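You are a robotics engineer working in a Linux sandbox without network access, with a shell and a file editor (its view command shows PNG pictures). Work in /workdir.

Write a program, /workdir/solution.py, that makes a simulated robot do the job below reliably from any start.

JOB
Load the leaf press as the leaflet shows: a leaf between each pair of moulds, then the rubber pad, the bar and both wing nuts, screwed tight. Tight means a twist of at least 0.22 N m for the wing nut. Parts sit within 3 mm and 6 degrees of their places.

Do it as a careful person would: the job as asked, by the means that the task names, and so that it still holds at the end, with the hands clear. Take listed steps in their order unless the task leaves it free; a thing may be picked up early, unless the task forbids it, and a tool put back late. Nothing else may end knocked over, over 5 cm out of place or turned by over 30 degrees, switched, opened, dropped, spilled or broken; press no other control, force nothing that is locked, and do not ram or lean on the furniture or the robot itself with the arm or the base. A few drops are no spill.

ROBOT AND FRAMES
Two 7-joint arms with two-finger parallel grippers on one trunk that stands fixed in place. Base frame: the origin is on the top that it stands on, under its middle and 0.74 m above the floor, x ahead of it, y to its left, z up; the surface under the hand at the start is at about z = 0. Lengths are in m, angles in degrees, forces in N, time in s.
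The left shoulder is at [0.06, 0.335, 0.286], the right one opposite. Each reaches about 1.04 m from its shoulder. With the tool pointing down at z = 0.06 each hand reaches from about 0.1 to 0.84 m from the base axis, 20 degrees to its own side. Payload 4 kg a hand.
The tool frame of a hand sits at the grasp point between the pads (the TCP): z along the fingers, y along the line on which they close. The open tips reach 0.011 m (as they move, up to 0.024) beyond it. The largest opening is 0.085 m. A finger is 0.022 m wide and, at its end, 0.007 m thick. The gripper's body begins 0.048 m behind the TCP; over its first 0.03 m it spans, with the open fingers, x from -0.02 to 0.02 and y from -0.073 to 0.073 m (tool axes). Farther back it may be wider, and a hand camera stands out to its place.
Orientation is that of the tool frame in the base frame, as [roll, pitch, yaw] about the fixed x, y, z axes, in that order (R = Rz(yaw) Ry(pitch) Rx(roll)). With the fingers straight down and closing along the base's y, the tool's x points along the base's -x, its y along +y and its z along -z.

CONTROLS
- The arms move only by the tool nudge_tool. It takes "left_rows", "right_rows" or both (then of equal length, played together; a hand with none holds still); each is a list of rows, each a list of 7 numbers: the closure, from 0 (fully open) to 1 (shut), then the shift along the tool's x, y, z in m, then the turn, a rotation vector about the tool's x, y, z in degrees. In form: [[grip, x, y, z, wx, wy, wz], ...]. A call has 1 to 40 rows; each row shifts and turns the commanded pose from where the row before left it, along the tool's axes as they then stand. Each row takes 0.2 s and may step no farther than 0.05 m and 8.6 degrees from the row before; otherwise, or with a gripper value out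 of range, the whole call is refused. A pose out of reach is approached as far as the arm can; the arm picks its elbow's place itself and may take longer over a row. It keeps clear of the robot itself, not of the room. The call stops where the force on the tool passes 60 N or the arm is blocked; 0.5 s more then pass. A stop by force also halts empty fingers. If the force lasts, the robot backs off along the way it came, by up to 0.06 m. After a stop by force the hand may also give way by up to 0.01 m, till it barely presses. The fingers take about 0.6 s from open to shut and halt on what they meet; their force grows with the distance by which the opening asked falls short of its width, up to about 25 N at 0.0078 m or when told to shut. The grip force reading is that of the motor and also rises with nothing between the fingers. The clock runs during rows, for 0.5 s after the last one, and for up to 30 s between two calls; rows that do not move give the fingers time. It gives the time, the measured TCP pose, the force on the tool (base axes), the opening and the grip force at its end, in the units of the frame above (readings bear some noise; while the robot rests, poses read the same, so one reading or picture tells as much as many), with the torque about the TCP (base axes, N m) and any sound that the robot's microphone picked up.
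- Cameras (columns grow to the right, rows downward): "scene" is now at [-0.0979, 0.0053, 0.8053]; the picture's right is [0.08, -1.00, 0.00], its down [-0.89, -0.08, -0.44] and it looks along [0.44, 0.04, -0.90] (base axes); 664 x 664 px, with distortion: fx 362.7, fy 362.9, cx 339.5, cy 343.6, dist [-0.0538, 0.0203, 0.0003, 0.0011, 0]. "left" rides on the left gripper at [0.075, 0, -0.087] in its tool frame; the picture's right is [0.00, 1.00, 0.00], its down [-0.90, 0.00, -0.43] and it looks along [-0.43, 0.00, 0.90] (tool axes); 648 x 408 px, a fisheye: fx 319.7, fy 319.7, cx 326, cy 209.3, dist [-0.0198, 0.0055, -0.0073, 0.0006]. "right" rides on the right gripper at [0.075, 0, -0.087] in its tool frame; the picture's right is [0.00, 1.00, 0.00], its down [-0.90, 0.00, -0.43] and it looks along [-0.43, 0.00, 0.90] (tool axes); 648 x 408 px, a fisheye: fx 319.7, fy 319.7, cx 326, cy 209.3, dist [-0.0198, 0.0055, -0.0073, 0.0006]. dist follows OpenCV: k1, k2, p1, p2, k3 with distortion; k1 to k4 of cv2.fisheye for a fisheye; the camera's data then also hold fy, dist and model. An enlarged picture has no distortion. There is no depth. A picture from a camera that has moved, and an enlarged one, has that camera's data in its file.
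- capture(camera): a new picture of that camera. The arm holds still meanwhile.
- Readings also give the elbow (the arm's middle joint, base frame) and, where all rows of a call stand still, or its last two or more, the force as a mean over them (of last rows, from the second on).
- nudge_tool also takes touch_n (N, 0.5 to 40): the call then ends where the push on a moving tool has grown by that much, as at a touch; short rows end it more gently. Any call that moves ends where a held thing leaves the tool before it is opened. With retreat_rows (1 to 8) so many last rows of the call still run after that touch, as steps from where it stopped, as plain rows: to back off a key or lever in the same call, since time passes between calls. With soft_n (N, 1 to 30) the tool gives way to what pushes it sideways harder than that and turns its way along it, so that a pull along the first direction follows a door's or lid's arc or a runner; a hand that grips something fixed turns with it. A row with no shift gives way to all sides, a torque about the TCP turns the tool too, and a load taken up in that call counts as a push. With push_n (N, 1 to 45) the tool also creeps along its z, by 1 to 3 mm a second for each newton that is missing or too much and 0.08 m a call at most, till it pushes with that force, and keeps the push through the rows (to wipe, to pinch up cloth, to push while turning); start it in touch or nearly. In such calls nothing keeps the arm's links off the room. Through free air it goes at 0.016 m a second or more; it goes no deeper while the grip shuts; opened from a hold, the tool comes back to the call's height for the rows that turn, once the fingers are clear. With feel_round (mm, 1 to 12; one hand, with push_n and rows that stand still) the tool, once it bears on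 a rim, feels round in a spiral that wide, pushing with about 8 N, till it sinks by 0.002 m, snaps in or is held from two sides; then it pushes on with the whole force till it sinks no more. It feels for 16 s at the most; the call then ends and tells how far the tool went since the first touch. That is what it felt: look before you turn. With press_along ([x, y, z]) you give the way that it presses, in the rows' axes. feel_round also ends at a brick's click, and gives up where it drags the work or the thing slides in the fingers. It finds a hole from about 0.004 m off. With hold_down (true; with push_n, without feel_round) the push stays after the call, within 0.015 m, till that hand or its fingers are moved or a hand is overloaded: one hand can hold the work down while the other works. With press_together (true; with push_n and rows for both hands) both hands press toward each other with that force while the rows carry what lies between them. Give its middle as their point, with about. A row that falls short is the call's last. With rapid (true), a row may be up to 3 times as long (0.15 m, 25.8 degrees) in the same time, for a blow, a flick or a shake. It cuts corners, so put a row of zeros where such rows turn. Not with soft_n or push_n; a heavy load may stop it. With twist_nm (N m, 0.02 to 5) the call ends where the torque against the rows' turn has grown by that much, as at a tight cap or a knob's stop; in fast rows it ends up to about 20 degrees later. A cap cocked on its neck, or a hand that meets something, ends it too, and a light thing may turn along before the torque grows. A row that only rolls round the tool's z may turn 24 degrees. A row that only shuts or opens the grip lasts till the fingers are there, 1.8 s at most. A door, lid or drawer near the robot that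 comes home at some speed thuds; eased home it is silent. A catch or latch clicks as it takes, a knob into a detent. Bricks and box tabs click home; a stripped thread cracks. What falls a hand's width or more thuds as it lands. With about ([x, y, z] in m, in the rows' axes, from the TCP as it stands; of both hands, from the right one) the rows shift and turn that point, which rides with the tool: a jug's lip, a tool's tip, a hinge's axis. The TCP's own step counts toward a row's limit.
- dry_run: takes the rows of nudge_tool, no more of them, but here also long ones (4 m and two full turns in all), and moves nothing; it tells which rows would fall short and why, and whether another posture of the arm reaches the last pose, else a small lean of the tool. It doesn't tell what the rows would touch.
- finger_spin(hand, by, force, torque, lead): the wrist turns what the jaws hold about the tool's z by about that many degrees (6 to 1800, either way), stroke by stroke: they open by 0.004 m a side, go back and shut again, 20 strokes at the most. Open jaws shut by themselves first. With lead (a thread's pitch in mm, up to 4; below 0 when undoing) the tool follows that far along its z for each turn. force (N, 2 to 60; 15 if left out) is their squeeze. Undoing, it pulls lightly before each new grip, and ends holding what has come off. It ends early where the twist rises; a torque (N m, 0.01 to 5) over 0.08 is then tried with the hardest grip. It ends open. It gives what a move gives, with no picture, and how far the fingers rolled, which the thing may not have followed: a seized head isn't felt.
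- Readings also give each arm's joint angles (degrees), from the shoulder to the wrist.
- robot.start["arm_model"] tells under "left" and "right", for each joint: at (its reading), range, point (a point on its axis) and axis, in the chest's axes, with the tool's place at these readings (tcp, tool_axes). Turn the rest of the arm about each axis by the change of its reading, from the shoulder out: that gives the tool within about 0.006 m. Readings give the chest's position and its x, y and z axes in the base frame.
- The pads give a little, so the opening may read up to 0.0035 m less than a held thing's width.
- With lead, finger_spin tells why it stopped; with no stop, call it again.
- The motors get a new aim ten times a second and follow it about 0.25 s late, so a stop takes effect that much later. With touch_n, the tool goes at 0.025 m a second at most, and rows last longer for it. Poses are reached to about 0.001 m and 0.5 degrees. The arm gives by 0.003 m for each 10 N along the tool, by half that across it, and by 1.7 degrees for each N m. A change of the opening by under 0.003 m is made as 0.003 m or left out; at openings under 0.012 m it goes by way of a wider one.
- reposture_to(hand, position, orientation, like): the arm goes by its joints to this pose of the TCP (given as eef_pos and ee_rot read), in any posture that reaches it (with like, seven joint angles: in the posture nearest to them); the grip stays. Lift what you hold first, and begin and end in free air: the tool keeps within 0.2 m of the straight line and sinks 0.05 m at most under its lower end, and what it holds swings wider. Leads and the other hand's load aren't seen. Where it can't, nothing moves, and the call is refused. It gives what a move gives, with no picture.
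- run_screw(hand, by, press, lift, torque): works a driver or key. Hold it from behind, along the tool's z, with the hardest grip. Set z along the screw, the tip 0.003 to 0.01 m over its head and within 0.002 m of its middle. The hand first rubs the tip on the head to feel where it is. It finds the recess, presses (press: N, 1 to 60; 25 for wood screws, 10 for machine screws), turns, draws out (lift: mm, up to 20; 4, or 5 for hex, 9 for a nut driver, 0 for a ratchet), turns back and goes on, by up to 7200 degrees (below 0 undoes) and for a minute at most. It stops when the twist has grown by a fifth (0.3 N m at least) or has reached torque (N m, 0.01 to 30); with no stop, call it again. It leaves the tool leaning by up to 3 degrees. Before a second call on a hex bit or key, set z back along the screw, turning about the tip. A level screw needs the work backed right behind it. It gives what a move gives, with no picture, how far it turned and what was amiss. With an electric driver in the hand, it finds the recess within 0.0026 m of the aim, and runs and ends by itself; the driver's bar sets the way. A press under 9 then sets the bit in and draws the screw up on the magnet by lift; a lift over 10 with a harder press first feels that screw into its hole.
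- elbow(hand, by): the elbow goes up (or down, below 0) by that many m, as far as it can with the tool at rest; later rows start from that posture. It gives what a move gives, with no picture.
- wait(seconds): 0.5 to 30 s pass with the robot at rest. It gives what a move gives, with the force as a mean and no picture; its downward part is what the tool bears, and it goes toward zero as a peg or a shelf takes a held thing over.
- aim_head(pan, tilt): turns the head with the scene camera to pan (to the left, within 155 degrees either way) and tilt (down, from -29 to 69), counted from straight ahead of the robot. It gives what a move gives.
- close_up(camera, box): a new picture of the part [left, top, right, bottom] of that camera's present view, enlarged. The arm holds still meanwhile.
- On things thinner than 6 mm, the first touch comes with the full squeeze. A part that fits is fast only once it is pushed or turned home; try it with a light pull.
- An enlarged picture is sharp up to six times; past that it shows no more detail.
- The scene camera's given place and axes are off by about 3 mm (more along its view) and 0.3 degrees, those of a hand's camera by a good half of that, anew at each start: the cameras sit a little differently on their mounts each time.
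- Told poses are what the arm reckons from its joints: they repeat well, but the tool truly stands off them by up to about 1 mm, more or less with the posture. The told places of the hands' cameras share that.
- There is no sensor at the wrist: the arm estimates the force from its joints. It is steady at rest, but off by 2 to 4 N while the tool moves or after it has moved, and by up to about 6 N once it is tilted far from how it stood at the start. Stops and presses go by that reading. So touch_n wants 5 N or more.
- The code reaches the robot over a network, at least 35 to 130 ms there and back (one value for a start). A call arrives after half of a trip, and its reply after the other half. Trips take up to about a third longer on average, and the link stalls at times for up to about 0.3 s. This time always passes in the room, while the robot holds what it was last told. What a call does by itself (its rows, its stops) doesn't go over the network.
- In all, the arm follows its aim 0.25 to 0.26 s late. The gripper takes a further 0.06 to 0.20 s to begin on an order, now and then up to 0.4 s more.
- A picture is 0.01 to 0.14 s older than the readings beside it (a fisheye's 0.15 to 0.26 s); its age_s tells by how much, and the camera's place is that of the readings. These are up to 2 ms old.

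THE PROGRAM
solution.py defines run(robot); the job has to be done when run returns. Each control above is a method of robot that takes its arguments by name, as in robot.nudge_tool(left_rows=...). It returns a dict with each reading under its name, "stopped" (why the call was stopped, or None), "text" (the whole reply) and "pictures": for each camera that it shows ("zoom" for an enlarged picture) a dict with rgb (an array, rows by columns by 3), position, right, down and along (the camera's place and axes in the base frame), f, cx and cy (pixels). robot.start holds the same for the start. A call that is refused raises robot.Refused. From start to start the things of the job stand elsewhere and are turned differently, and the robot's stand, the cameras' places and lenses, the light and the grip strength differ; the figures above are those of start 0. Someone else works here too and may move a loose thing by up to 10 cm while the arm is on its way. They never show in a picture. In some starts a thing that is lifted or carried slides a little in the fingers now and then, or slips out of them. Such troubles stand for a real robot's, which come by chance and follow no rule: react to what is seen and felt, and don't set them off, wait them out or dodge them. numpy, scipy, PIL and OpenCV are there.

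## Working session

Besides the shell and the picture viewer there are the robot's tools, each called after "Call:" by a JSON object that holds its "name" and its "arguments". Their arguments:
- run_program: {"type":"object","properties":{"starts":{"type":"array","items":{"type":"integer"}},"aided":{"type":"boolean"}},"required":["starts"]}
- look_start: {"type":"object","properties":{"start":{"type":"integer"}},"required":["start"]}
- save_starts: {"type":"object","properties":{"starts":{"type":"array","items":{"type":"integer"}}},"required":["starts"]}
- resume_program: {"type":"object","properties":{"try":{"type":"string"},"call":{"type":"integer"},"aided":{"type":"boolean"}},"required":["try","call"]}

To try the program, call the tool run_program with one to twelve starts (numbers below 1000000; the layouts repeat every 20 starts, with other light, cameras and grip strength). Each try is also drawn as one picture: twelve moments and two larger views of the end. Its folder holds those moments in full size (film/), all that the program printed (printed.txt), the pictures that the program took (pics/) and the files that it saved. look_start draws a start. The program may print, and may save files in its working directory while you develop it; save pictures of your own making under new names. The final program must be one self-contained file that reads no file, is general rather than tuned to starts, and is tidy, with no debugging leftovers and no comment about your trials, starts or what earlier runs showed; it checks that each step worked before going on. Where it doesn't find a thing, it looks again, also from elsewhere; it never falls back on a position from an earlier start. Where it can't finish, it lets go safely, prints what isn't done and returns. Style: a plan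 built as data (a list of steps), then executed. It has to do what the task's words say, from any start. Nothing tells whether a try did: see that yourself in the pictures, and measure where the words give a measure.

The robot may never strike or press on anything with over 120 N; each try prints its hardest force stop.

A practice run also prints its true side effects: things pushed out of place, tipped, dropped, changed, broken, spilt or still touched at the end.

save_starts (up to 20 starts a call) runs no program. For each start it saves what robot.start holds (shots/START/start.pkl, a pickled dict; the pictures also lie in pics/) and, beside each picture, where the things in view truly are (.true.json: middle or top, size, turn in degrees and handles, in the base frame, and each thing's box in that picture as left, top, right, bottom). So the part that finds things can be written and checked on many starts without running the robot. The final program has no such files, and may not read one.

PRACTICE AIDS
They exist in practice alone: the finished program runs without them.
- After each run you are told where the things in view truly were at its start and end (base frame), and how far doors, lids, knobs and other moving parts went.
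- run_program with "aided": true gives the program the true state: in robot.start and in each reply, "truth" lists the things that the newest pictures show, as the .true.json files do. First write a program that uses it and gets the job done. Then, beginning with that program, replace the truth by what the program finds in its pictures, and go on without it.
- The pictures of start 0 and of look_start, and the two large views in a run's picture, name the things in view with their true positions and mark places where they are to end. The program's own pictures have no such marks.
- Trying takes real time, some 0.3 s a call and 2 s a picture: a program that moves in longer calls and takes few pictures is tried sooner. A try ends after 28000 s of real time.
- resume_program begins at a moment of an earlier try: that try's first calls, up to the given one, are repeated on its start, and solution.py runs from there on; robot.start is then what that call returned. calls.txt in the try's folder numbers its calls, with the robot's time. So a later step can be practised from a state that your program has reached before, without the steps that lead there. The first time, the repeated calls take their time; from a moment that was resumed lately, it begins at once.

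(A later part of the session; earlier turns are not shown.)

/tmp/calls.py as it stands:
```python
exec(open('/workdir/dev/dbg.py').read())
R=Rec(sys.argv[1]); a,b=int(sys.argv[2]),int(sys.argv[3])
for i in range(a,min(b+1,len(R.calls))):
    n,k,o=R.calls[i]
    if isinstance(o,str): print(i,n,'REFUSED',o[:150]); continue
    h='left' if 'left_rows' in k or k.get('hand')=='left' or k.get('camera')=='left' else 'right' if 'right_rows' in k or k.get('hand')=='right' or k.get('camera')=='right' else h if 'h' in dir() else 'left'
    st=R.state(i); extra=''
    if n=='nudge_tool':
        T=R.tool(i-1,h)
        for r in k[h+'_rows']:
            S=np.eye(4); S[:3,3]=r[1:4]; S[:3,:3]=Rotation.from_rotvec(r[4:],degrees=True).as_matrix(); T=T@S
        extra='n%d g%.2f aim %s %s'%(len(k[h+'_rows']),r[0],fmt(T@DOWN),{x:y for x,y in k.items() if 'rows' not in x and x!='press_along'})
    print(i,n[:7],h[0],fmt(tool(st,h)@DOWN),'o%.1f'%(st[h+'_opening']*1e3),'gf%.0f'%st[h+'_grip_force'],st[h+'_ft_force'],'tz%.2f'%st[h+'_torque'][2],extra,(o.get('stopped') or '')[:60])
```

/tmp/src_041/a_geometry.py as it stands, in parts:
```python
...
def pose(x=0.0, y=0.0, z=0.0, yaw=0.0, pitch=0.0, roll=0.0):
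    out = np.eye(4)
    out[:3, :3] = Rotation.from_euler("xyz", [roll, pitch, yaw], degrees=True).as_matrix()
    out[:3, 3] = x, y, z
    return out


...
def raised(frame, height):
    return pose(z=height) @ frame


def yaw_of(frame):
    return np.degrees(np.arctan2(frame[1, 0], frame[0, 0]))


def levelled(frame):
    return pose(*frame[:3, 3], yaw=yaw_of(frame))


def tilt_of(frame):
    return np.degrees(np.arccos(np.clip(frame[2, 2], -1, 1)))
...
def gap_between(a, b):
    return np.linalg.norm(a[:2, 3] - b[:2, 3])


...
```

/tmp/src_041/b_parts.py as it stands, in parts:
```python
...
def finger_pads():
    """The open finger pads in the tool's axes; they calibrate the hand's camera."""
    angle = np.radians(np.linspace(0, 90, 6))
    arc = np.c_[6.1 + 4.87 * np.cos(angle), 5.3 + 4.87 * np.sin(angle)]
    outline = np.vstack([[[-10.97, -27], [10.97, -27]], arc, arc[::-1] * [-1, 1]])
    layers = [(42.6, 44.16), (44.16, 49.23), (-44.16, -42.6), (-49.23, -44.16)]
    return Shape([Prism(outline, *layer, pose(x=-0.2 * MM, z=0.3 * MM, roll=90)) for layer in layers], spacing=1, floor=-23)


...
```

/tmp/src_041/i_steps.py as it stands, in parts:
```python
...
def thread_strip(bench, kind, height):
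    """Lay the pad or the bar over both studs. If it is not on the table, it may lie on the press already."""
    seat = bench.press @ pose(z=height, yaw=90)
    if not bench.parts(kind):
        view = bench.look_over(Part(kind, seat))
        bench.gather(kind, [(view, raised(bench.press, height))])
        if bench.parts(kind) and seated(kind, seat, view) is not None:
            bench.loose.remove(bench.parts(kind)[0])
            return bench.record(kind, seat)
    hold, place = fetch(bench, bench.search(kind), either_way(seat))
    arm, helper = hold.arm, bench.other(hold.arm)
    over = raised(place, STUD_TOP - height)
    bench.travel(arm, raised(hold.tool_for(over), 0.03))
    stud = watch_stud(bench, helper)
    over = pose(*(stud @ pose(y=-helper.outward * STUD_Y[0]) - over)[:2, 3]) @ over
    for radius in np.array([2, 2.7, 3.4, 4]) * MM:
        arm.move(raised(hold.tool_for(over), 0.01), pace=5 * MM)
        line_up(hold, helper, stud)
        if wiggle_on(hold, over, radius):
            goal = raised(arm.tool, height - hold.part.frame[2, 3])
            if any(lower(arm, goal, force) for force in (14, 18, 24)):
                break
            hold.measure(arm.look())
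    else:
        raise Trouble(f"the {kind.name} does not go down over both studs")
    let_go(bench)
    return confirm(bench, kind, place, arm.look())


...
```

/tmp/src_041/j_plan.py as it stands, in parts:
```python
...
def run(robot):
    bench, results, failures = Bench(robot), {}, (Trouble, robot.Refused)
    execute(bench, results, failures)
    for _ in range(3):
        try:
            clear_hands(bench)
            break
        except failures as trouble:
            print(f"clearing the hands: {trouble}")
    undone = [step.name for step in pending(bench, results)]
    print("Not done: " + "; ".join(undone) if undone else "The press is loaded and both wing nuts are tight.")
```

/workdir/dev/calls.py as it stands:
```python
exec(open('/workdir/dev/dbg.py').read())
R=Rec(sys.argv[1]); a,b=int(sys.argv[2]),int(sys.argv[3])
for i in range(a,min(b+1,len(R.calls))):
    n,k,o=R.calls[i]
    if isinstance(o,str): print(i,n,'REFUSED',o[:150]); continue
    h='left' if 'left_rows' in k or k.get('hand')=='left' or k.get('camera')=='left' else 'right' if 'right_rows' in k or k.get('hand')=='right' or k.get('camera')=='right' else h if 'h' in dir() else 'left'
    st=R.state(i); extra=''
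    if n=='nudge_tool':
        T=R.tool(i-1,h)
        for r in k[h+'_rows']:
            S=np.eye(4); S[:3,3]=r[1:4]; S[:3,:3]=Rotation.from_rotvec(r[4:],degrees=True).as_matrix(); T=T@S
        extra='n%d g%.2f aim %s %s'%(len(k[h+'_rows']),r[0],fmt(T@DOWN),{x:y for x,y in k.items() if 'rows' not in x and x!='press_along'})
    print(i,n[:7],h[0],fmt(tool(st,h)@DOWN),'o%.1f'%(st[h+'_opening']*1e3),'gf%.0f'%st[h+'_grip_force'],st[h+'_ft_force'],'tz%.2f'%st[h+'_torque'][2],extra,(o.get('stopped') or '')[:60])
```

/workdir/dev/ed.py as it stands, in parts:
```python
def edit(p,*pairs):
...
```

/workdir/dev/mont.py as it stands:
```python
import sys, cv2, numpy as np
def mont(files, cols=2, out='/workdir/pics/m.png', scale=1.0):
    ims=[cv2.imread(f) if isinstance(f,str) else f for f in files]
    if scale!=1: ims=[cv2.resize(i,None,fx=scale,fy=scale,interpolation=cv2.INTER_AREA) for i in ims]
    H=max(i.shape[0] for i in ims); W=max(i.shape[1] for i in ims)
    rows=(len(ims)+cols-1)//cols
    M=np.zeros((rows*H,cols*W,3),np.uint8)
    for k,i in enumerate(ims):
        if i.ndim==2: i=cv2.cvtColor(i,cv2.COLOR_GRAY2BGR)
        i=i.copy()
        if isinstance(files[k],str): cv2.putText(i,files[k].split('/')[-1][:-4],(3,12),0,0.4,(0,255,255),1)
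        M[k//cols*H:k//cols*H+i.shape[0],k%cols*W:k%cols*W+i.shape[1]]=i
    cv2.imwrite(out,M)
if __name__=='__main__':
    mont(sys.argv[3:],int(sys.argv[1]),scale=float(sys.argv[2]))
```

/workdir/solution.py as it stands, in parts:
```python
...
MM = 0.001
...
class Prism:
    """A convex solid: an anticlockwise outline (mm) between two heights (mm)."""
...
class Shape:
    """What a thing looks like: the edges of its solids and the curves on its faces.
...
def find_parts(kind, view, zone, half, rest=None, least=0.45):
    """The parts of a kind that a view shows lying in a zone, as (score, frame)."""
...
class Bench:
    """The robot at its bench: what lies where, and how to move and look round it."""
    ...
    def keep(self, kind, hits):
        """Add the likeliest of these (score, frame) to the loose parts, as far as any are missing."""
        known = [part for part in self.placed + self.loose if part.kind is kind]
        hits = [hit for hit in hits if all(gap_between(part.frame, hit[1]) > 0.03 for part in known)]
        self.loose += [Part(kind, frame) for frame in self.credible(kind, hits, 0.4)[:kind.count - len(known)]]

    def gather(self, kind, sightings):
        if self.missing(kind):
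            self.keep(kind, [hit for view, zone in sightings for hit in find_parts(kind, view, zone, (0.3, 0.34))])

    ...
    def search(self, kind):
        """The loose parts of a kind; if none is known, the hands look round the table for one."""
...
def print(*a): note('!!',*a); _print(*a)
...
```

```bash
cd /workdir && ls runs | tail -12; cat dev/sum.py; cat dev/v.py; cat dev/dbg.py; for d in runs/041*; do echo == $d; grep -E "leaf \[" $d/log.txt | awk '{print $3,$4,$7,$9}' | tr '\n' ';'; echo; done
```

```text
039_start58
040_start60
041_start61
041_start62
041_start63
041_start64
041_start65
041_start66
041_start67
041_start68
041_start69
041_start70
import sys,glob,re
for run in sys.argv[1:]:
  for d in sorted(glob.glob(f'/workdir/runs/{run}*')):
    L=open(d+'/log.txt').read().split('\n'); print('==',d.split('/')[-1]); last=None
    for l in L:
        if '!!' in l or 'SOUND' in l or 'Error' in l or 'felt' in l:
            t=l[4:].strip()
            if t!=last: print(l[:3],t[:130].replace('stopped in row','row'))
            last=t
exec(open('/workdir/dev/dbg.py').read())
R=Rec(sys.argv[1]); P=R.pics(); print(P)
sel=[int(a) for a in sys.argv[4:]] or P
mont([draw(R.view(n),[]) for n in sel],int(sys.argv[2]),scale=float(sys.argv[3]))
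import sys,pickle,glob,json,time
sys.path.insert(0,'/workdir/dev')
from mont import mont
for _f in sorted(glob.glob('/workdir/dev/src/*.py')): exec(compile(open(_f).read(),_f,'exec'))
np.set_printoptions(precision=2,suppress=True,linewidth=170)
STARTS=[0,1,2,3,5,7,9,10,15,17,18,19]
def data(s): return pickle.load(open(f'/workdir/runs/005_start{s}/data.pkl','rb'))
def start(s): return pickle.load(open(f'/workdir/shots/{s}/start.pkl','rb'))
def loadpic(f):
    f=f.replace('.png','').replace('.json',''); d=json.load(open(f+'.json')); d['rgb']=np.ascontiguousarray(cv2.imread(f+'.png')[...,::-1]); return d
def tool(st,h):
    r=st[h+'_ee_rot']; return pose(*st[h+'_eef_pos'],yaw=r[2],pitch=r[1],roll=r[0])
def draw(view,items,scale=1,gamma=True):
    im=view.rgb[...,::-1]
    if gamma: im=255*(im/255)**(np.log(0.55)/np.log(np.clip(np.median(im)/255,0.05,0.9)))
    im=cv2.resize(np.ascontiguousarray(im).astype(np.uint8),None,fx=scale,fy=scale,interpolation=cv2.INTER_CUBIC)
    for shape,frame in items:
        p,t,w=shape.outline(frame,view.eye,view.hidden_by)
        if len(p)==0: continue
        for u in (view.project(moved(frame,p))+0.5)*scale-0.5:
            x,y=int(round(u[0])),int(round(u[1]))
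            if 0<=x<im.shape[1] and 0<=y<im.shape[0]: im[y,x]=(255,0,255) 
    return im
def note(*a): print(*a)
def save(b): pass
def fmt(F): return '[%.1f %.1f %.1f | %.1f t%.1f]'%(*(F[:3,3]*1000),yaw_of(F),tilt_of(F))
def tune(make, P, free, items, iters=5, width=0.8*MM, verbose=True):
    """items: list of [views, frame, freedom]; refine shape params (dict, mm) jointly"""
    P=dict(P)
    for it in range(iters):
        S=make(**P); D=[]
        for k in free:
            for e in (0.002,-0.002):
                S2=make(**{**P,k:P[k]+e})
                if len(S2.points)==len(S.points): break
            D.append((S2.points-S.points)/e)
        A=np.eye(len(free))*1e-3; b=np.zeros(len(free)); ss=n=0
        for item in items:
            views,F,fr=item
            F,sup=fit(S,F,views,fr,reach=width*1.5); item[1]=F
            Js,Ks,E,W=[],[],[],[]
            for v in views:
                p,t,w=S.outline(F,v.eye,v.hidden_by)
                from scipy.spatial import cKDTree
                idx=cKDTree(np.c_[S.points,S.tangents*1e-3]).query(np.c_[p,t*1e-3])[1]
                px,ac,off,cl,sh,sc=edge_offsets(v,moved(F,p),t@F[:3,:3].T,width)
                Js.append(np.einsum('knj,nj->nk',[v.project(moved(nudged(F,1e-5*k),p))-px for k in fr],ac)/1e-5)
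                Ks.append(np.einsum('knj,nj->nk',[v.project(moved(F,p+0.01*d[idx]))-px for d in D],ac)/0.01)
                E.append(off); W.append(w*sh*cl/(1+(off/max(0.5*width*sc,0.7))**2))
            J,K,E,W=np.vstack(Js),np.vstack(Ks),np.hstack(E),np.sqrt(np.hstack(W))
            J=J*W[:,None];K=K*W[:,None];E=E*W
            Kp=K-J@np.linalg.lstsq(J,K,rcond=None)[0]
            A+=Kp.T@Kp; b+=Kp.T@E; ss+=E@E; n+=W@W
        st=np.linalg.solve(A,b)
        for k,d in zip(free,st): P[k]+=float(np.clip(d,-1,1))
        if verbose and it in (0,iters-1): print('rms px %.3f'%np.sqrt(ss/n),{k:round(P[k],2) for k in free})
    return P
def hand_views(s, tags):
    D=data(s); M={}
    for l in D['log']:
        if l['tag']=='fingers':
            T=tool(l['st'],l['hand']); F,sup=fit(PADS,T,[View(l['pic'],T@MOUNT)],SHIFT,reach=5*MM,stiffness=0.001)
            F,sup=fit(PADS,F,[View(l['pic'],T@MOUNT)],SHIFT); assert sup>0.8,(s,sup)
            M[l['hand']]=inverse(F)@T@MOUNT
    out=[]
    for l in D['log']:
        if l['tag'] in tags:
            if l['hand']=='scene': out.append((View(l['pic']),None,l))
            else:
                T=tool(l['st'],l['hand']); out.append((View(l['pic'],T@M[l['hand']]),T,l))
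    return out,D['truth']
def nearest(truth,name,p):
    return min((t for t in truth if t['name']==name),key=lambda t:np.hypot(*(np.array(t['centre'][:2])-p[:2])))
def log(run): return pickle.load(open(f'/workdir/runs/{run}/log.pkl','rb'))
def lview(l): return View(l['pic'],l['frame'],[] if l['tool'] is None else [(l['tool'],s) for s in hand_solids(l['opening'])])
NAME={LOWER:'lower mould',UPPER:'upper mould',LEAF:'leaf blank',PAD:'rubber pad',BAR:'press bar',NUT:'wing nut'}
def things(s):
    out=[]
    for c in ('scene','left','right'):
        for t in json.load(open(f'/workdir/shots/{s}/pics/000_{c}.true.json'))['things']:
            if not any(t['centre']==o['centre'] for o in out): out.append(t)
    return out
def true_parts(T):
    P=[]
    for k,n in NAME.items():
        for t in T:
            if t['name']==n:
                F=pose(*t['centre'][:2],k.rest,yaw=t['yaw']+(90 if k.count==4 else 0))
                P.append(Part(k,F@NUT_RESTS[1] if t['tilt']>45 else F))
    L=[p.frame for p in P if p.kind is LEAF]
    if L: P.append(Part(RACK,pose(*np.mean([F[:2,3] for F in L],0),yaw=yaw_of(L[0])+90)))
    return P
class Rec:
    def __init__(s,run):
        s.calls=[]; f=open(f'/workdir/runs/{run}/rec.pkl','rb')
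        try:
            while True: s.calls.append(pickle.load(f))
        except EOFError: pass
        s.start=s.calls[0]; s.M={}
        for i,c in enumerate(s.calls[1:],1):
            if c[0]=='close_up' and c[1]['box']==[166,200,486,400] and c[1]['camera'] not in s.M:
                v=View(c[2]['pictures']['zoom'],MOUNT); p,_=fit(PADS,np.eye(4),[v],SHIFT,reach=5*MM,stiffness=0.001); p,_=fit(PADS,p,[v],SHIFT); s.M[c[1]['camera']]=inverse(p)@MOUNT
    def state(s,n):
        st=dict(s.start)
        for c in s.calls[1:n+1]:
            if isinstance(c[2],dict): st.update(c[2])
        return st
    def pics(s): return [i for i,c in enumerate(s.calls) if i and c[0] in('capture','close_up')]
    def tool(s,n,h): return tool(s.state(n),h)
    def view(s,n):
        n=max(i for i in s.pics() if i<=n); name,k,o=s.calls[n]; h=k['camera']; p=o['pictures']['zoom' if name=='close_up' else h]
        if h=='scene': return View(p)
        st=s.state(n); T=tool(st,h); v=View(p,T@s.M.get(h,MOUNT),[(T,x) for x in hand_solids(st[h+'_opening'])]); v.tool=T; return v
class Fake:
    def __init__(s,start): s.start=start
def mock(run,n):
    R=Rec(run); S=pickle.load(open(f'/workdir/runs/{run}/states.pkl','rb')); st=S[n]
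    K={k.name:k for k in (LOWER,UPPER,LEAF,PAD,BAR,RACK,NUT)}
    b=Bench(Fake(R.start)); m,b.press,b.leaflet,loose,placed=st[:5]
    b.loose=[Part(K[n],f) for n,f in loose]; b.placed=[Part(K[n],f) for n,f in placed]
    for a,x in zip(b.arms,m): a.mount=x
    return b
== runs/041_start61
[478.2 167.7 5.0 [473.8;[0.6 0.7 0.4 0.96;[0.4 0.5 0.2 0.96;[-0.5 0.5 -0.3 0.96;[-0.2 0.4 0.2 0.95;
== runs/041_start62
[440.8 307.7 0.1 [441.7;[-0.5 0.4 0.4 0.98;[0.0 -0.4 0.8 0.98;[-0.1 0.5 -0.1 0.98;[0.0 -0.0 0.6 0.97;
== runs/041_start63
[464.7 225.1 5.6 [466.5;[0.3 0.6 0.1 0.97;[-0.2 -0.2 -0.7 0.97;[1.0 0.7 -0.6 0.95;[-0.0 0.5 -0.3 0.96;
== runs/041_start64
[476.4 102.2 -6.7 [473.3;[-0.6 -0.6 -0.2 0.97;[-0.3 -0.3 -0.1 0.96;[0.2 0.6 -0.8 0.96;[-0.2 -0.0 -0.6 0.94;
== runs/041_start65
[457.1 243.7 1.3 [454.8;[457.1 243.7 1.4 [454.9;[-0.0 0.6 -0.9 0.96;[0.8 0.1 -0.6 0.96;[0.2 -0.2 -0.3 0.98;[-0.7 -0.4 0.2 0.96;
== runs/041_start66
[500.0 236.2 3.6 [497.7;[0.1 1.0 -0.6 0.98;[-0.4 -1.0 1.7 0.98;[0.3 -0.1 -0.1 0.98;[0.8 -0.5 0.3 0.98;
== runs/041_start67
[486.6 248.7 176.7 [482.1;[-0.3 0.4 0.1 0.91;[0.5 -1.3 0.0 0.86;[0.9 -0.2 -0.0 0.95;[-0.5 -0.1 -0.1 0.95;
== runs/041_start68
[430.3 200.0 1.8 [429.8;[-0.0 -0.3 1.0 0.95;[0.3 -0.5 0.0 0.94;[0.1 -0.0 0.1 0.95;[-0.0 -0.0 0.2 0.94;
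== runs/041_start69
[488.4 263.6 1.0 [488.1;[0.4 0.3 0.2 0.98;[-0.8 -2.4 1.5 0.97;[-0.4 -1.4 1.0 0.98;[0.0 -1.5 0.1 0.98;[-0.2 -1.7 0.2 0.98;[0.1 -0.0 -0.8 0.99;
== runs/041_start70
[460.5 289.2 170.4 [453.5;[453.9 233.4 173.3 [460.4;[1.1 -0.3 0.2 0.88;[-0.5 -2.9 0.1 0.95;[-1.1 -1.2 1.6 0.96;[-0.0 1.5 -0.6 0.95;[0.3 1.6 -0.1 0.93;[-0.0 -0.1 0.1 0.94;
```

```bash
cd /workdir && for s in 61 69; do echo == $s; awk '/put on the bar/{f=1} /put on the left wing/{f=0} f' runs/041_start$s/log.txt | cut -c1-200; done
```

```text
== 61
350 put on the bar
350   right grip 40 lean 0 cost 0.8 [454.2 -114.8 0.0 | 82.4 t0.0]
355   sighted [2.3 2.5 0.0 | -0.0 t0.0] 0.86
355   hole 0.4 0.95
360 !! put on the bar: the fingers met something on the way to the bar
378   speck [ 541.57 -362.75   10.  ] [551.3 -364.0 0.0 | -143.7 t0.0] 0.84
379   speck [ 415.56 -338.82   10.  ] [420.8 -346.4 0.0 | 143.0 t0.0] 0.81
379   rack [475.3 203.1 0.0 | 94.4 t0.0]
379   bar [455.9 -152.8 0.0 | 82.5 t0.0]
379   wing nut [551.3 -364.0 0.0 | -143.7 t0.0] [420.8 -346.4 0.0 | 143.0 t0.0]
379 put on the bar
379   right grip 40 lean 0 cost 0.8 [455.9 -152.8 0.0 | 82.5 t0.0]
382   sighted [1.9 2.3 0.0 | -0.1 t0.0] 0.82
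382   hole 0.4 0.97
387   sighted [-0.0 0.3 0.0 | 0.0 t0.0] 0.77
395   stud [-0.   -0.24  0.  ] 0.77
398   in hand [0.1 -0.2 -0.7 | -0.2 t0.3] [-0.    0.34 -0.2 ] 0.87 [0.0 -0.2 -0.4 | -0.2 t0.0] 0.86
399   hole 3.2 0.99
406   wiggled False [ 0.41 -1.18 -6.71] [-1.4, 3.5, -6.0]
409   in hand [-3.0 -0.0 -0.1 | -0.2 t0.4] [-0.    0.38 -0.2 ] 0.89 [0.0 -0.0 0.2 | -0.2 t0.0] 0.87
409   ends [-11.27 -11.27] [-0.5, 0.8, -6.2]
410   lowered True [-0.3   0.2  11.73] [-0.6, 1.4, -5.5]
411   felt stopped in row 2 (right hand): it sank and bears again, or is held from two sides; the commanded pose is now the measured one [ 0.2   0.7  -0.27] [-0.6, 0.8, -4.5]
415   placed [1.3 -1.1 0.0 | -0.3 t0.6] corner 1.7 0.93
== 69
400 put on the bar
400   right grip 40 lean 0 cost 0.8 [454.7 -9.7 0.0 | 89.2 t0.0]
407   sighted [2.1 4.3 0.0 | 0.0 t0.0] 0.79
407   hole -9.6 0.95
414 !! put on the bar: the fingers met something on the way to the bar
432   speck [ 556.95 -317.48   10.  ] [564.9 -324.1 0.0 | 160.4 t0.0] 0.77
433   speck [ 575.04 -203.5    10.  ] [587.6 -207.6 0.0 | 9.0 t0.0] 0.86
433   rack [484.2 285.9 0.0 | 90.1 t0.0]
433   bar [463.9 -90.6 0.0 | 89.5 t0.0]
433   wing nut [564.9 -324.1 0.0 | 160.4 t0.0] [587.6 -207.6 0.0 | 9.0 t0.0]
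433 put on the bar
433   right grip 40 lean 0 cost 0.8 [463.9 -90.6 0.0 | 89.5 t0.0]
436   sighted [3.5 4.1 0.0 | -0.0 t0.0] 0.81
436   hole -10.8 0.98
445   sighted [-0.0 0.6 0.0 | 0.0 t0.0] 0.92
449   stopped: stopped in row 4 (right hand): the held thing left the tool; the commanded pose is now the measured one
449 !! put on the bar: the right hand was stopped on its way
465   speck [ 556.95 -317.48   10.  ] [564.9 -324.1 0.0 | 160.5 t0.0] 0.77
466   speck [ 575.04 -203.5    10.  ] [587.6 -207.6 0.0 | 9.0 t0.0] 0.86
466   rack [484.2 285.9 0.0 | 90.1 t0.0]
466   bar [468.5 -90.5 0.0 | 90.0 t0.0]
466   wing nut [564.9 -324.1 0.0 | 160.5 t0.0] [587.6 -207.6 0.0 | 9.0 t0.0]
466 put on the bar
466   right grip 40 lean 0 cost 0.8 [468.5 -90.5 0.0 | 90.0 t0.0]
469   sighted [2.0 4.5 0.0 | -0.1 t0.0] 0.80
469   hole -9.6 0.96
478   sighted [-0.0 0.3 0.0 | 0.1 t0.0] 0.90
486   stud [-0.    0.67  0.  ] 0.84
489   in hand [0.0 -0.3 -0.3 | -0.0 t0.3] [-0.    0.27 -0.03] 0.92 [0.0 -0.3 -0.1 | -0.0 t0.0] 0.90
490   hole -0.8 0.99
492   wiggled False [ 0.9  -1.39 -5.99] [-3.6, 0.2, -4.7]
495   in hand [0.2 -0.0 -0.2 | -0.0 t0.3] [-0.    0.26 -0.01] 0.94 [0.0 -0.0 0.0 | -0.0 t0.0] 0.95
495   ends [-11.58 -12.1 ] [-1.9, -2.4, -4.8]
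496   lowered False [ 0.4  -0.2  -0.24] [-3.4, -2.2, 5.3]
500   placed [0.0 -0.1 -0.4 | 0.0 t0.0] corner -0.4 0.97
```

```bash
cd /workdir && python3 dev/calls.py 041_start61 352 364 | cut -c1-260; python3 dev/calls.py 041_start69 405 418 | cut -c1-260; python3 dev/v.py 041_start69 2 1 407 436 445 478
```

```text
352 wait l [479.8 329.1 336.0 | 179.8 t0.1] o84.8 gf0 [-0.4, -0.8, -1.9] tz0.04  
353 nudge_t r [454.4 -113.8 145.8 | 82.6 t0.1] o51.9 gf0 [-1.4, 0.6, -1.0] tz-0.01 n9 g0.39 aim [454.2 -114.8 145.4 | 82.4 t0.0] {} 
354 wait r [454.2 -113.7 145.9 | 82.6 t0.1] o51.9 gf0 [-1.3, 0.6, -1.0] tz-0.01  
355 capture r [454.2 -113.7 145.9 | 82.6 t0.1] o51.9 gf0 [-1.3, 0.6, -1.0] tz-0.01  
356 nudge_t r [451.9 -112.6 50.5 | 82.5 t0.0] o51.9 gf0 [-0.8, 0.9, -0.5] tz0.00 n7 g0.39 aim [452.1 -111.7 50.4 | 82.4 t0.0] {} 
357 nudge_t r [451.4 -111.3 50.7 | 82.5 t0.0] o51.9 gf0 [-0.6, 0.3, -0.8] tz-0.05 n1 g0.39 aim [452.0 -112.0 50.4 | 82.4 t0.0] {} 
358 nudge_t r [452.4 -112.2 50.3 | 82.5 t0.0] o51.9 gf0 [-0.7, 0.4, -1.1] tz-0.07 n1 g0.39 aim [451.9 -111.6 50.5 | 82.4 t0.0] {} 
359 nudge_t r [452.5 -111.9 50.4 | 82.0 t0.0] o51.9 gf0 [-0.1, 0.7, -0.7] tz-0.03 n1 g0.39 aim [452.2 -111.9 50.4 | 82.4 t0.0] {} 
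360 nudge_t r [452.0 -111.6 35.7 | 82.5 t0.0] o51.9 gf0 [-0.1, 0.3, -1.7] tz-0.04 n7 g0.39 aim [452.1 -111.7 25.4 | 82.4 t0.0] {'touch_n': 8} stopped in row 6 (right hand): the force on the tool changed
361 nudge_t l [479.8 329.1 336.0 | 179.8 t0.1] o84.8 gf0 [-0.5, -0.9, -2.0] tz0.01 n2 g0.00 aim [479.7 329.1 336.0 | 179.8 t0.1] {} 
362 nudge_t l [479.7 329.1 336.0 | 179.8 t0.1] o84.8 gf0 [-0.4, -0.9, -2.0] tz0.00 n2 g0.00 aim [479.8 329.1 336.0 | 179.8 t0.1] {} 
363 wait l [479.7 329.1 336.0 | 179.8 t0.1] o84.8 gf0 [-0.4, -0.8, -2.0] tz0.02  
364 nudge_t r [452.1 -111.6 35.8 | 82.5 t0.0] o56.0 gf0 [-0.2, 0.3, -1.7] tz-0.04 n2 g0.34 aim [452.1 -111.6 35.8 | 82.5 t0.0] {} 
405 nudge_t r [455.0 -9.8 145.3 | 89.1 t0.3] o52.4 gf0 [-2.5, -2.1, 2.3] tz-0.03 n32 g0.39 aim [454.7 -9.7 145.4 | 89.2 t0.0] {} 
406 wait r [454.9 -9.8 145.6 | 89.2 t0.2] o52.4 gf0 [-2.4, -2.1, 2.2] tz-0.02  
407 capture r [454.9 -9.8 145.6 | 89.2 t0.2] o52.4 gf0 [-2.4, -2.1, 2.2] tz-0.02  
408 nudge_t r [450.4 -17.5 49.4 | 89.2 t0.2] o52.4 gf0 [-1.1, -1.4, 0.7] tz-0.09 n7 g0.39 aim [450.3 -17.2 50.4 | 89.2 t0.0] {} 
409 nudge_t r [450.2 -16.5 50.9 | 89.2 t0.2] o52.4 gf0 [-1.6, -2.0, 1.1] tz-0.05 n1 g0.39 aim [450.4 -17.3 50.1 | 89.2 t0.1] {} 
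410 nudge_t r [450.4 -16.9 50.9 | 89.2 t0.4] o52.4 gf0 [-1.4, -1.6, 0.9] tz-0.07 n1 g0.39 aim [450.3 -17.0 50.5 | 89.2 t0.1] {} 
411 nudge_t r [450.4 -17.1 49.7 | 89.2 t0.4] o52.4 gf0 [-1.7, -1.6, 0.9] tz-0.08 n1 g0.39 aim [450.4 -17.1 50.5 | 89.2 t0.1] {} 
412 nudge_t r [450.6 -17.1 50.9 | 89.2 t0.2] o52.4 gf0 [-2.1, -0.6, 0.7] tz-0.11 n1 g0.39 aim [450.4 -17.1 50.2 | 89.2 t0.1] {} 
413 nudge_t r [450.6 -17.1 50.9 | 89.2 t0.2] o52.4 gf0 [-2.0, -0.7, 0.6] tz-0.10 n1 g0.39 aim [450.4 -17.1 50.5 | 89.2 t0.1] {} 
414 nudge_t r [450.8 -17.2 36.1 | 89.0 t0.5] o52.4 gf0 [-0.5, -2.5, 2.8] tz-0.01 n7 g0.39 aim [450.3 -17.2 25.4 | 89.2 t0.0] {'touch_n': 8} stopped in row 7 (right hand): the force on the tool changed
415 nudge_t l [479.6 330.2 336.2 | -179.9 t0.0] o85.2 gf0 [1.8, 0.0, 0.8] tz-0.04 n2 g0.00 aim [479.6 330.1 336.2 | -179.9 t0.0] {} 
416 nudge_t l [479.6 330.2 336.2 | -179.9 t0.0] o85.2 gf0 [1.7, -0.1, 0.7] tz-0.05 n2 g0.00 aim [479.6 330.2 336.2 | -179.9 t0.0] {} 
417 wait l [479.6 330.2 336.2 | -179.9 t0.0] o85.2 gf0 [1.7, -0.1, 0.8] tz-0.05  
418 nudge_t r [449.8 -17.6 35.7 | 89.5 t0.2] o56.4 gf0 [-0.7, -1.3, 1.0] tz-0.09 n2 g0.34 aim [450.2 -17.2 36.4 | 89.5 t0.2] {} 
[3, 6, 8, 11, 14, 19, 20, 21, 22, 23, 24, 25, 28, 34, 41, 48, 51, 59, 65, 72, 75, 82, 89, 100, 103, 108, 114, 122, 125, 129, 135, 141, 144, 148, 154, 166, 187, 194, 203, 209, 217, 229, 232, 239, 245, 252, 260, 269, 276, 288, 291, 295, 301, 310, 313, 318, 324, 335, 339, 348, 354, 362, 371, 375, 384, 387, 388, 394, 400, 407, 427, 428, 429, 430, 431, 432, 433, 436, 445, 460, 461, 462, 463, 464, 465, 466, 469, 478, 486, 489, 490, 495, 500, 506, 509, 518, 535, 536, 537, 538, 539, 540, 541, 544, 547, 550, 553, 559, 565, 582, 646, 655, 658, 662, 668, 680, 757, 766, 848, 855, 893, 900, 922]
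```

View /workdir/pics/m.png

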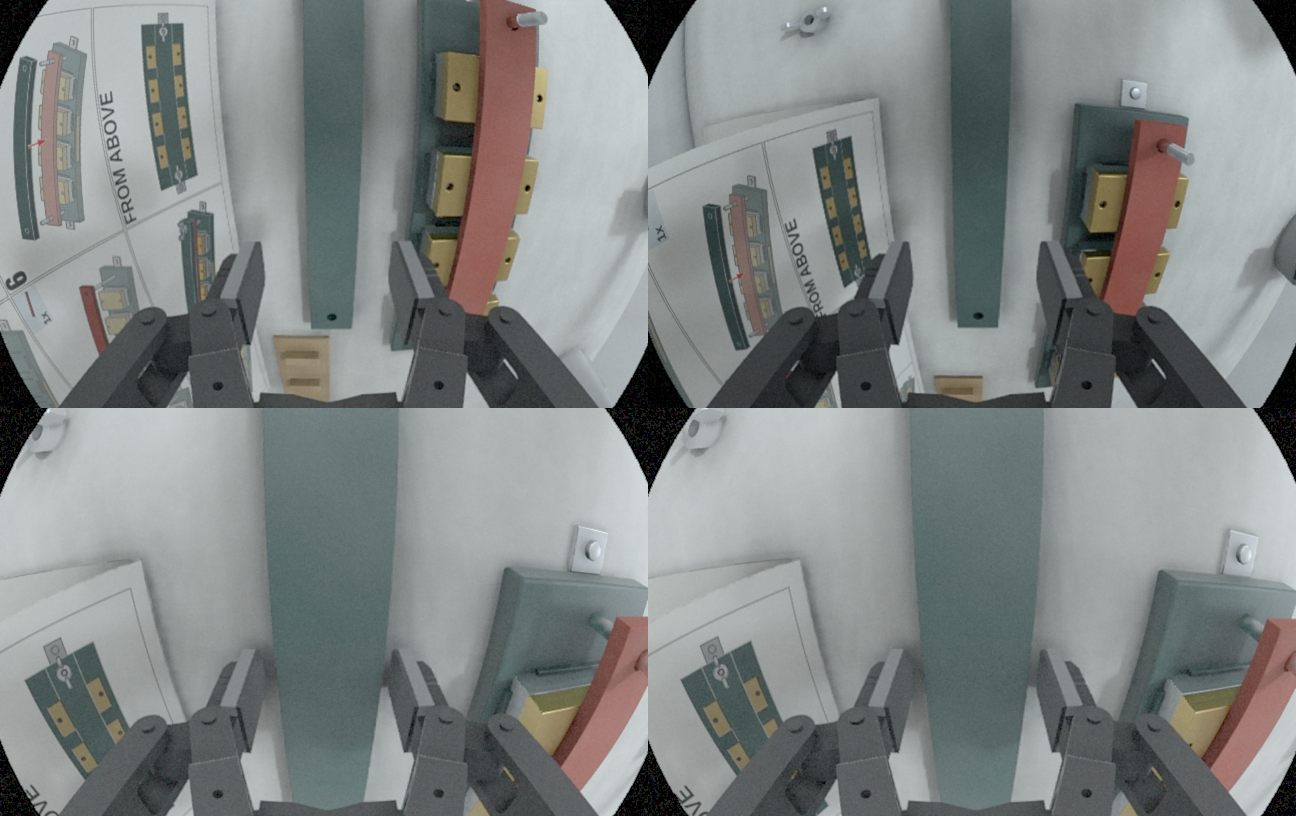

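```bash
cd /workdir && cat > /tmp/e.py <<'P'
exec(open('/workdir/dev/ed.py').read())
edit('i_steps.py',("""        bench.gather(kind, [(view, raised(bench.press, height))])
""","""        hits = find_parts(kind, view, raised(bench.press, height), (0.12, 0.24))
        bench.keep(kind, [hit for hit in hits if gap_between(hit[1], seat) < 0.045])
"""))
edit('a_geometry.py',('''def levelled(frame):
    return pose(*frame[:3, 3], yaw=yaw_of(frame))


''',''))
P
python3 /tmp/e.py; grep -n "levelled" dev/src/*; dev/build.sh; awk 'length>120{print FILENAME": "FNR": "length}' solution.py; python3 -m pyflakes solution.py 2>&1 | head; cat > dev/lint.py <<'P'
import ast,re,collections
src=open('/workdir/solution.py').read(); T=ast.parse(src)
loads=collections.Counter()
for n in ast.walk(T):
    if isinstance(n,ast.Name) and isinstance(n.ctx,ast.Load): loads[n.id]+=1
    if isinstance(n,ast.Attribute) and isinstance(n.ctx,ast.Load): loads[n.attr]+=1
for n in ast.walk(T):
    if isinstance(n,(ast.FunctionDef,ast.ClassDef)) and not loads[n.name] and not n.name.startswith('__'): print('unused def',n.name)
    if isinstance(n,ast.Attribute) and isinstance(n.ctx,ast.Store) and not loads[n.attr]: print('unused attr',n.attr)
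    if isinstance(n,ast.FunctionDef):
        st={m.id for m in ast.walk(n) if isinstance(m,ast.Name) and isinstance(m.ctx,ast.Store)}|{a.arg for a in n.args.args}
        ld={m.id for m in ast.walk(n) if isinstance(m,ast.Name) and isinstance(m.ctx,ast.Load)}
        for v in st-ld-{'_','self'}: print('unused local',n.name,v)
for n in T.body:
    if isinstance(n,ast.Assign):
        for m in ast.walk(n):
            if isinstance(m,ast.Name) and isinstance(m.ctx,ast.Store) and not loads[m.id]: print('unused const',m.id)
    if isinstance(n,(ast.Import,ast.ImportFrom)):
        for a in n.names:
            if not loads[a.asname or a.name]: print('unused import',a.name)
for w in ('note','fmt','dbg','save','open\\(','pickle'):
    for i,l in enumerate(src.split('\n'),1):
        if re.search(r'\b'+w,l): print('leftover',i,l)
P
python3 dev/lint.py
```

```text
1982 solution.py
solution.py: 316: 124
python3.13: No module named pyflakes
unused def run
```

```bash
cd /workdir && sed -n 316p solution.py && cat > /tmp/e.py <<'P'
exec(open('/workdir/dev/ed.py').read())
edit('j_plan.py',("""    bench, results, failures = Bench(robot), {}, (Trouble, robot.Refused)
""","""    bench, results = Bench(robot), {}
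    failures = (Trouble, robot.Refused, ValueError)  # a fit to a useless picture may fail numerically
"""))
edit('b_parts.py',("""    return Shape([Prism(outline, *layer, pose(x=-0.2 * MM, z=0.3 * MM, roll=90)) for layer in layers], spacing=1, floor=-23)
""","""    frame = pose(x=-0.2 * MM, z=0.3 * MM, roll=90)
    return Shape([Prism(outline, *layer, frame) for layer in layers], spacing=1, floor=-23)
"""))
P
python3 /tmp/e.py; dev/build.sh; python3 dev/lint.py; dev/build.sh dev/rec.py; rm -rf /tmp/src_042; cp -r dev/src /tmp/src_042; df -h /workdir | tail -1; du -sh runs
```

```text
    return Shape([Prism(outline, *layer, pose(x=-0.2 * MM, z=0.3 * MM, roll=90)) for layer in layers], spacing=1, floor=-23)
1984 solution.py
unused def run
2044 solution.py
/dev/vda        252G   13G   69G  16% /
12G	runs
```

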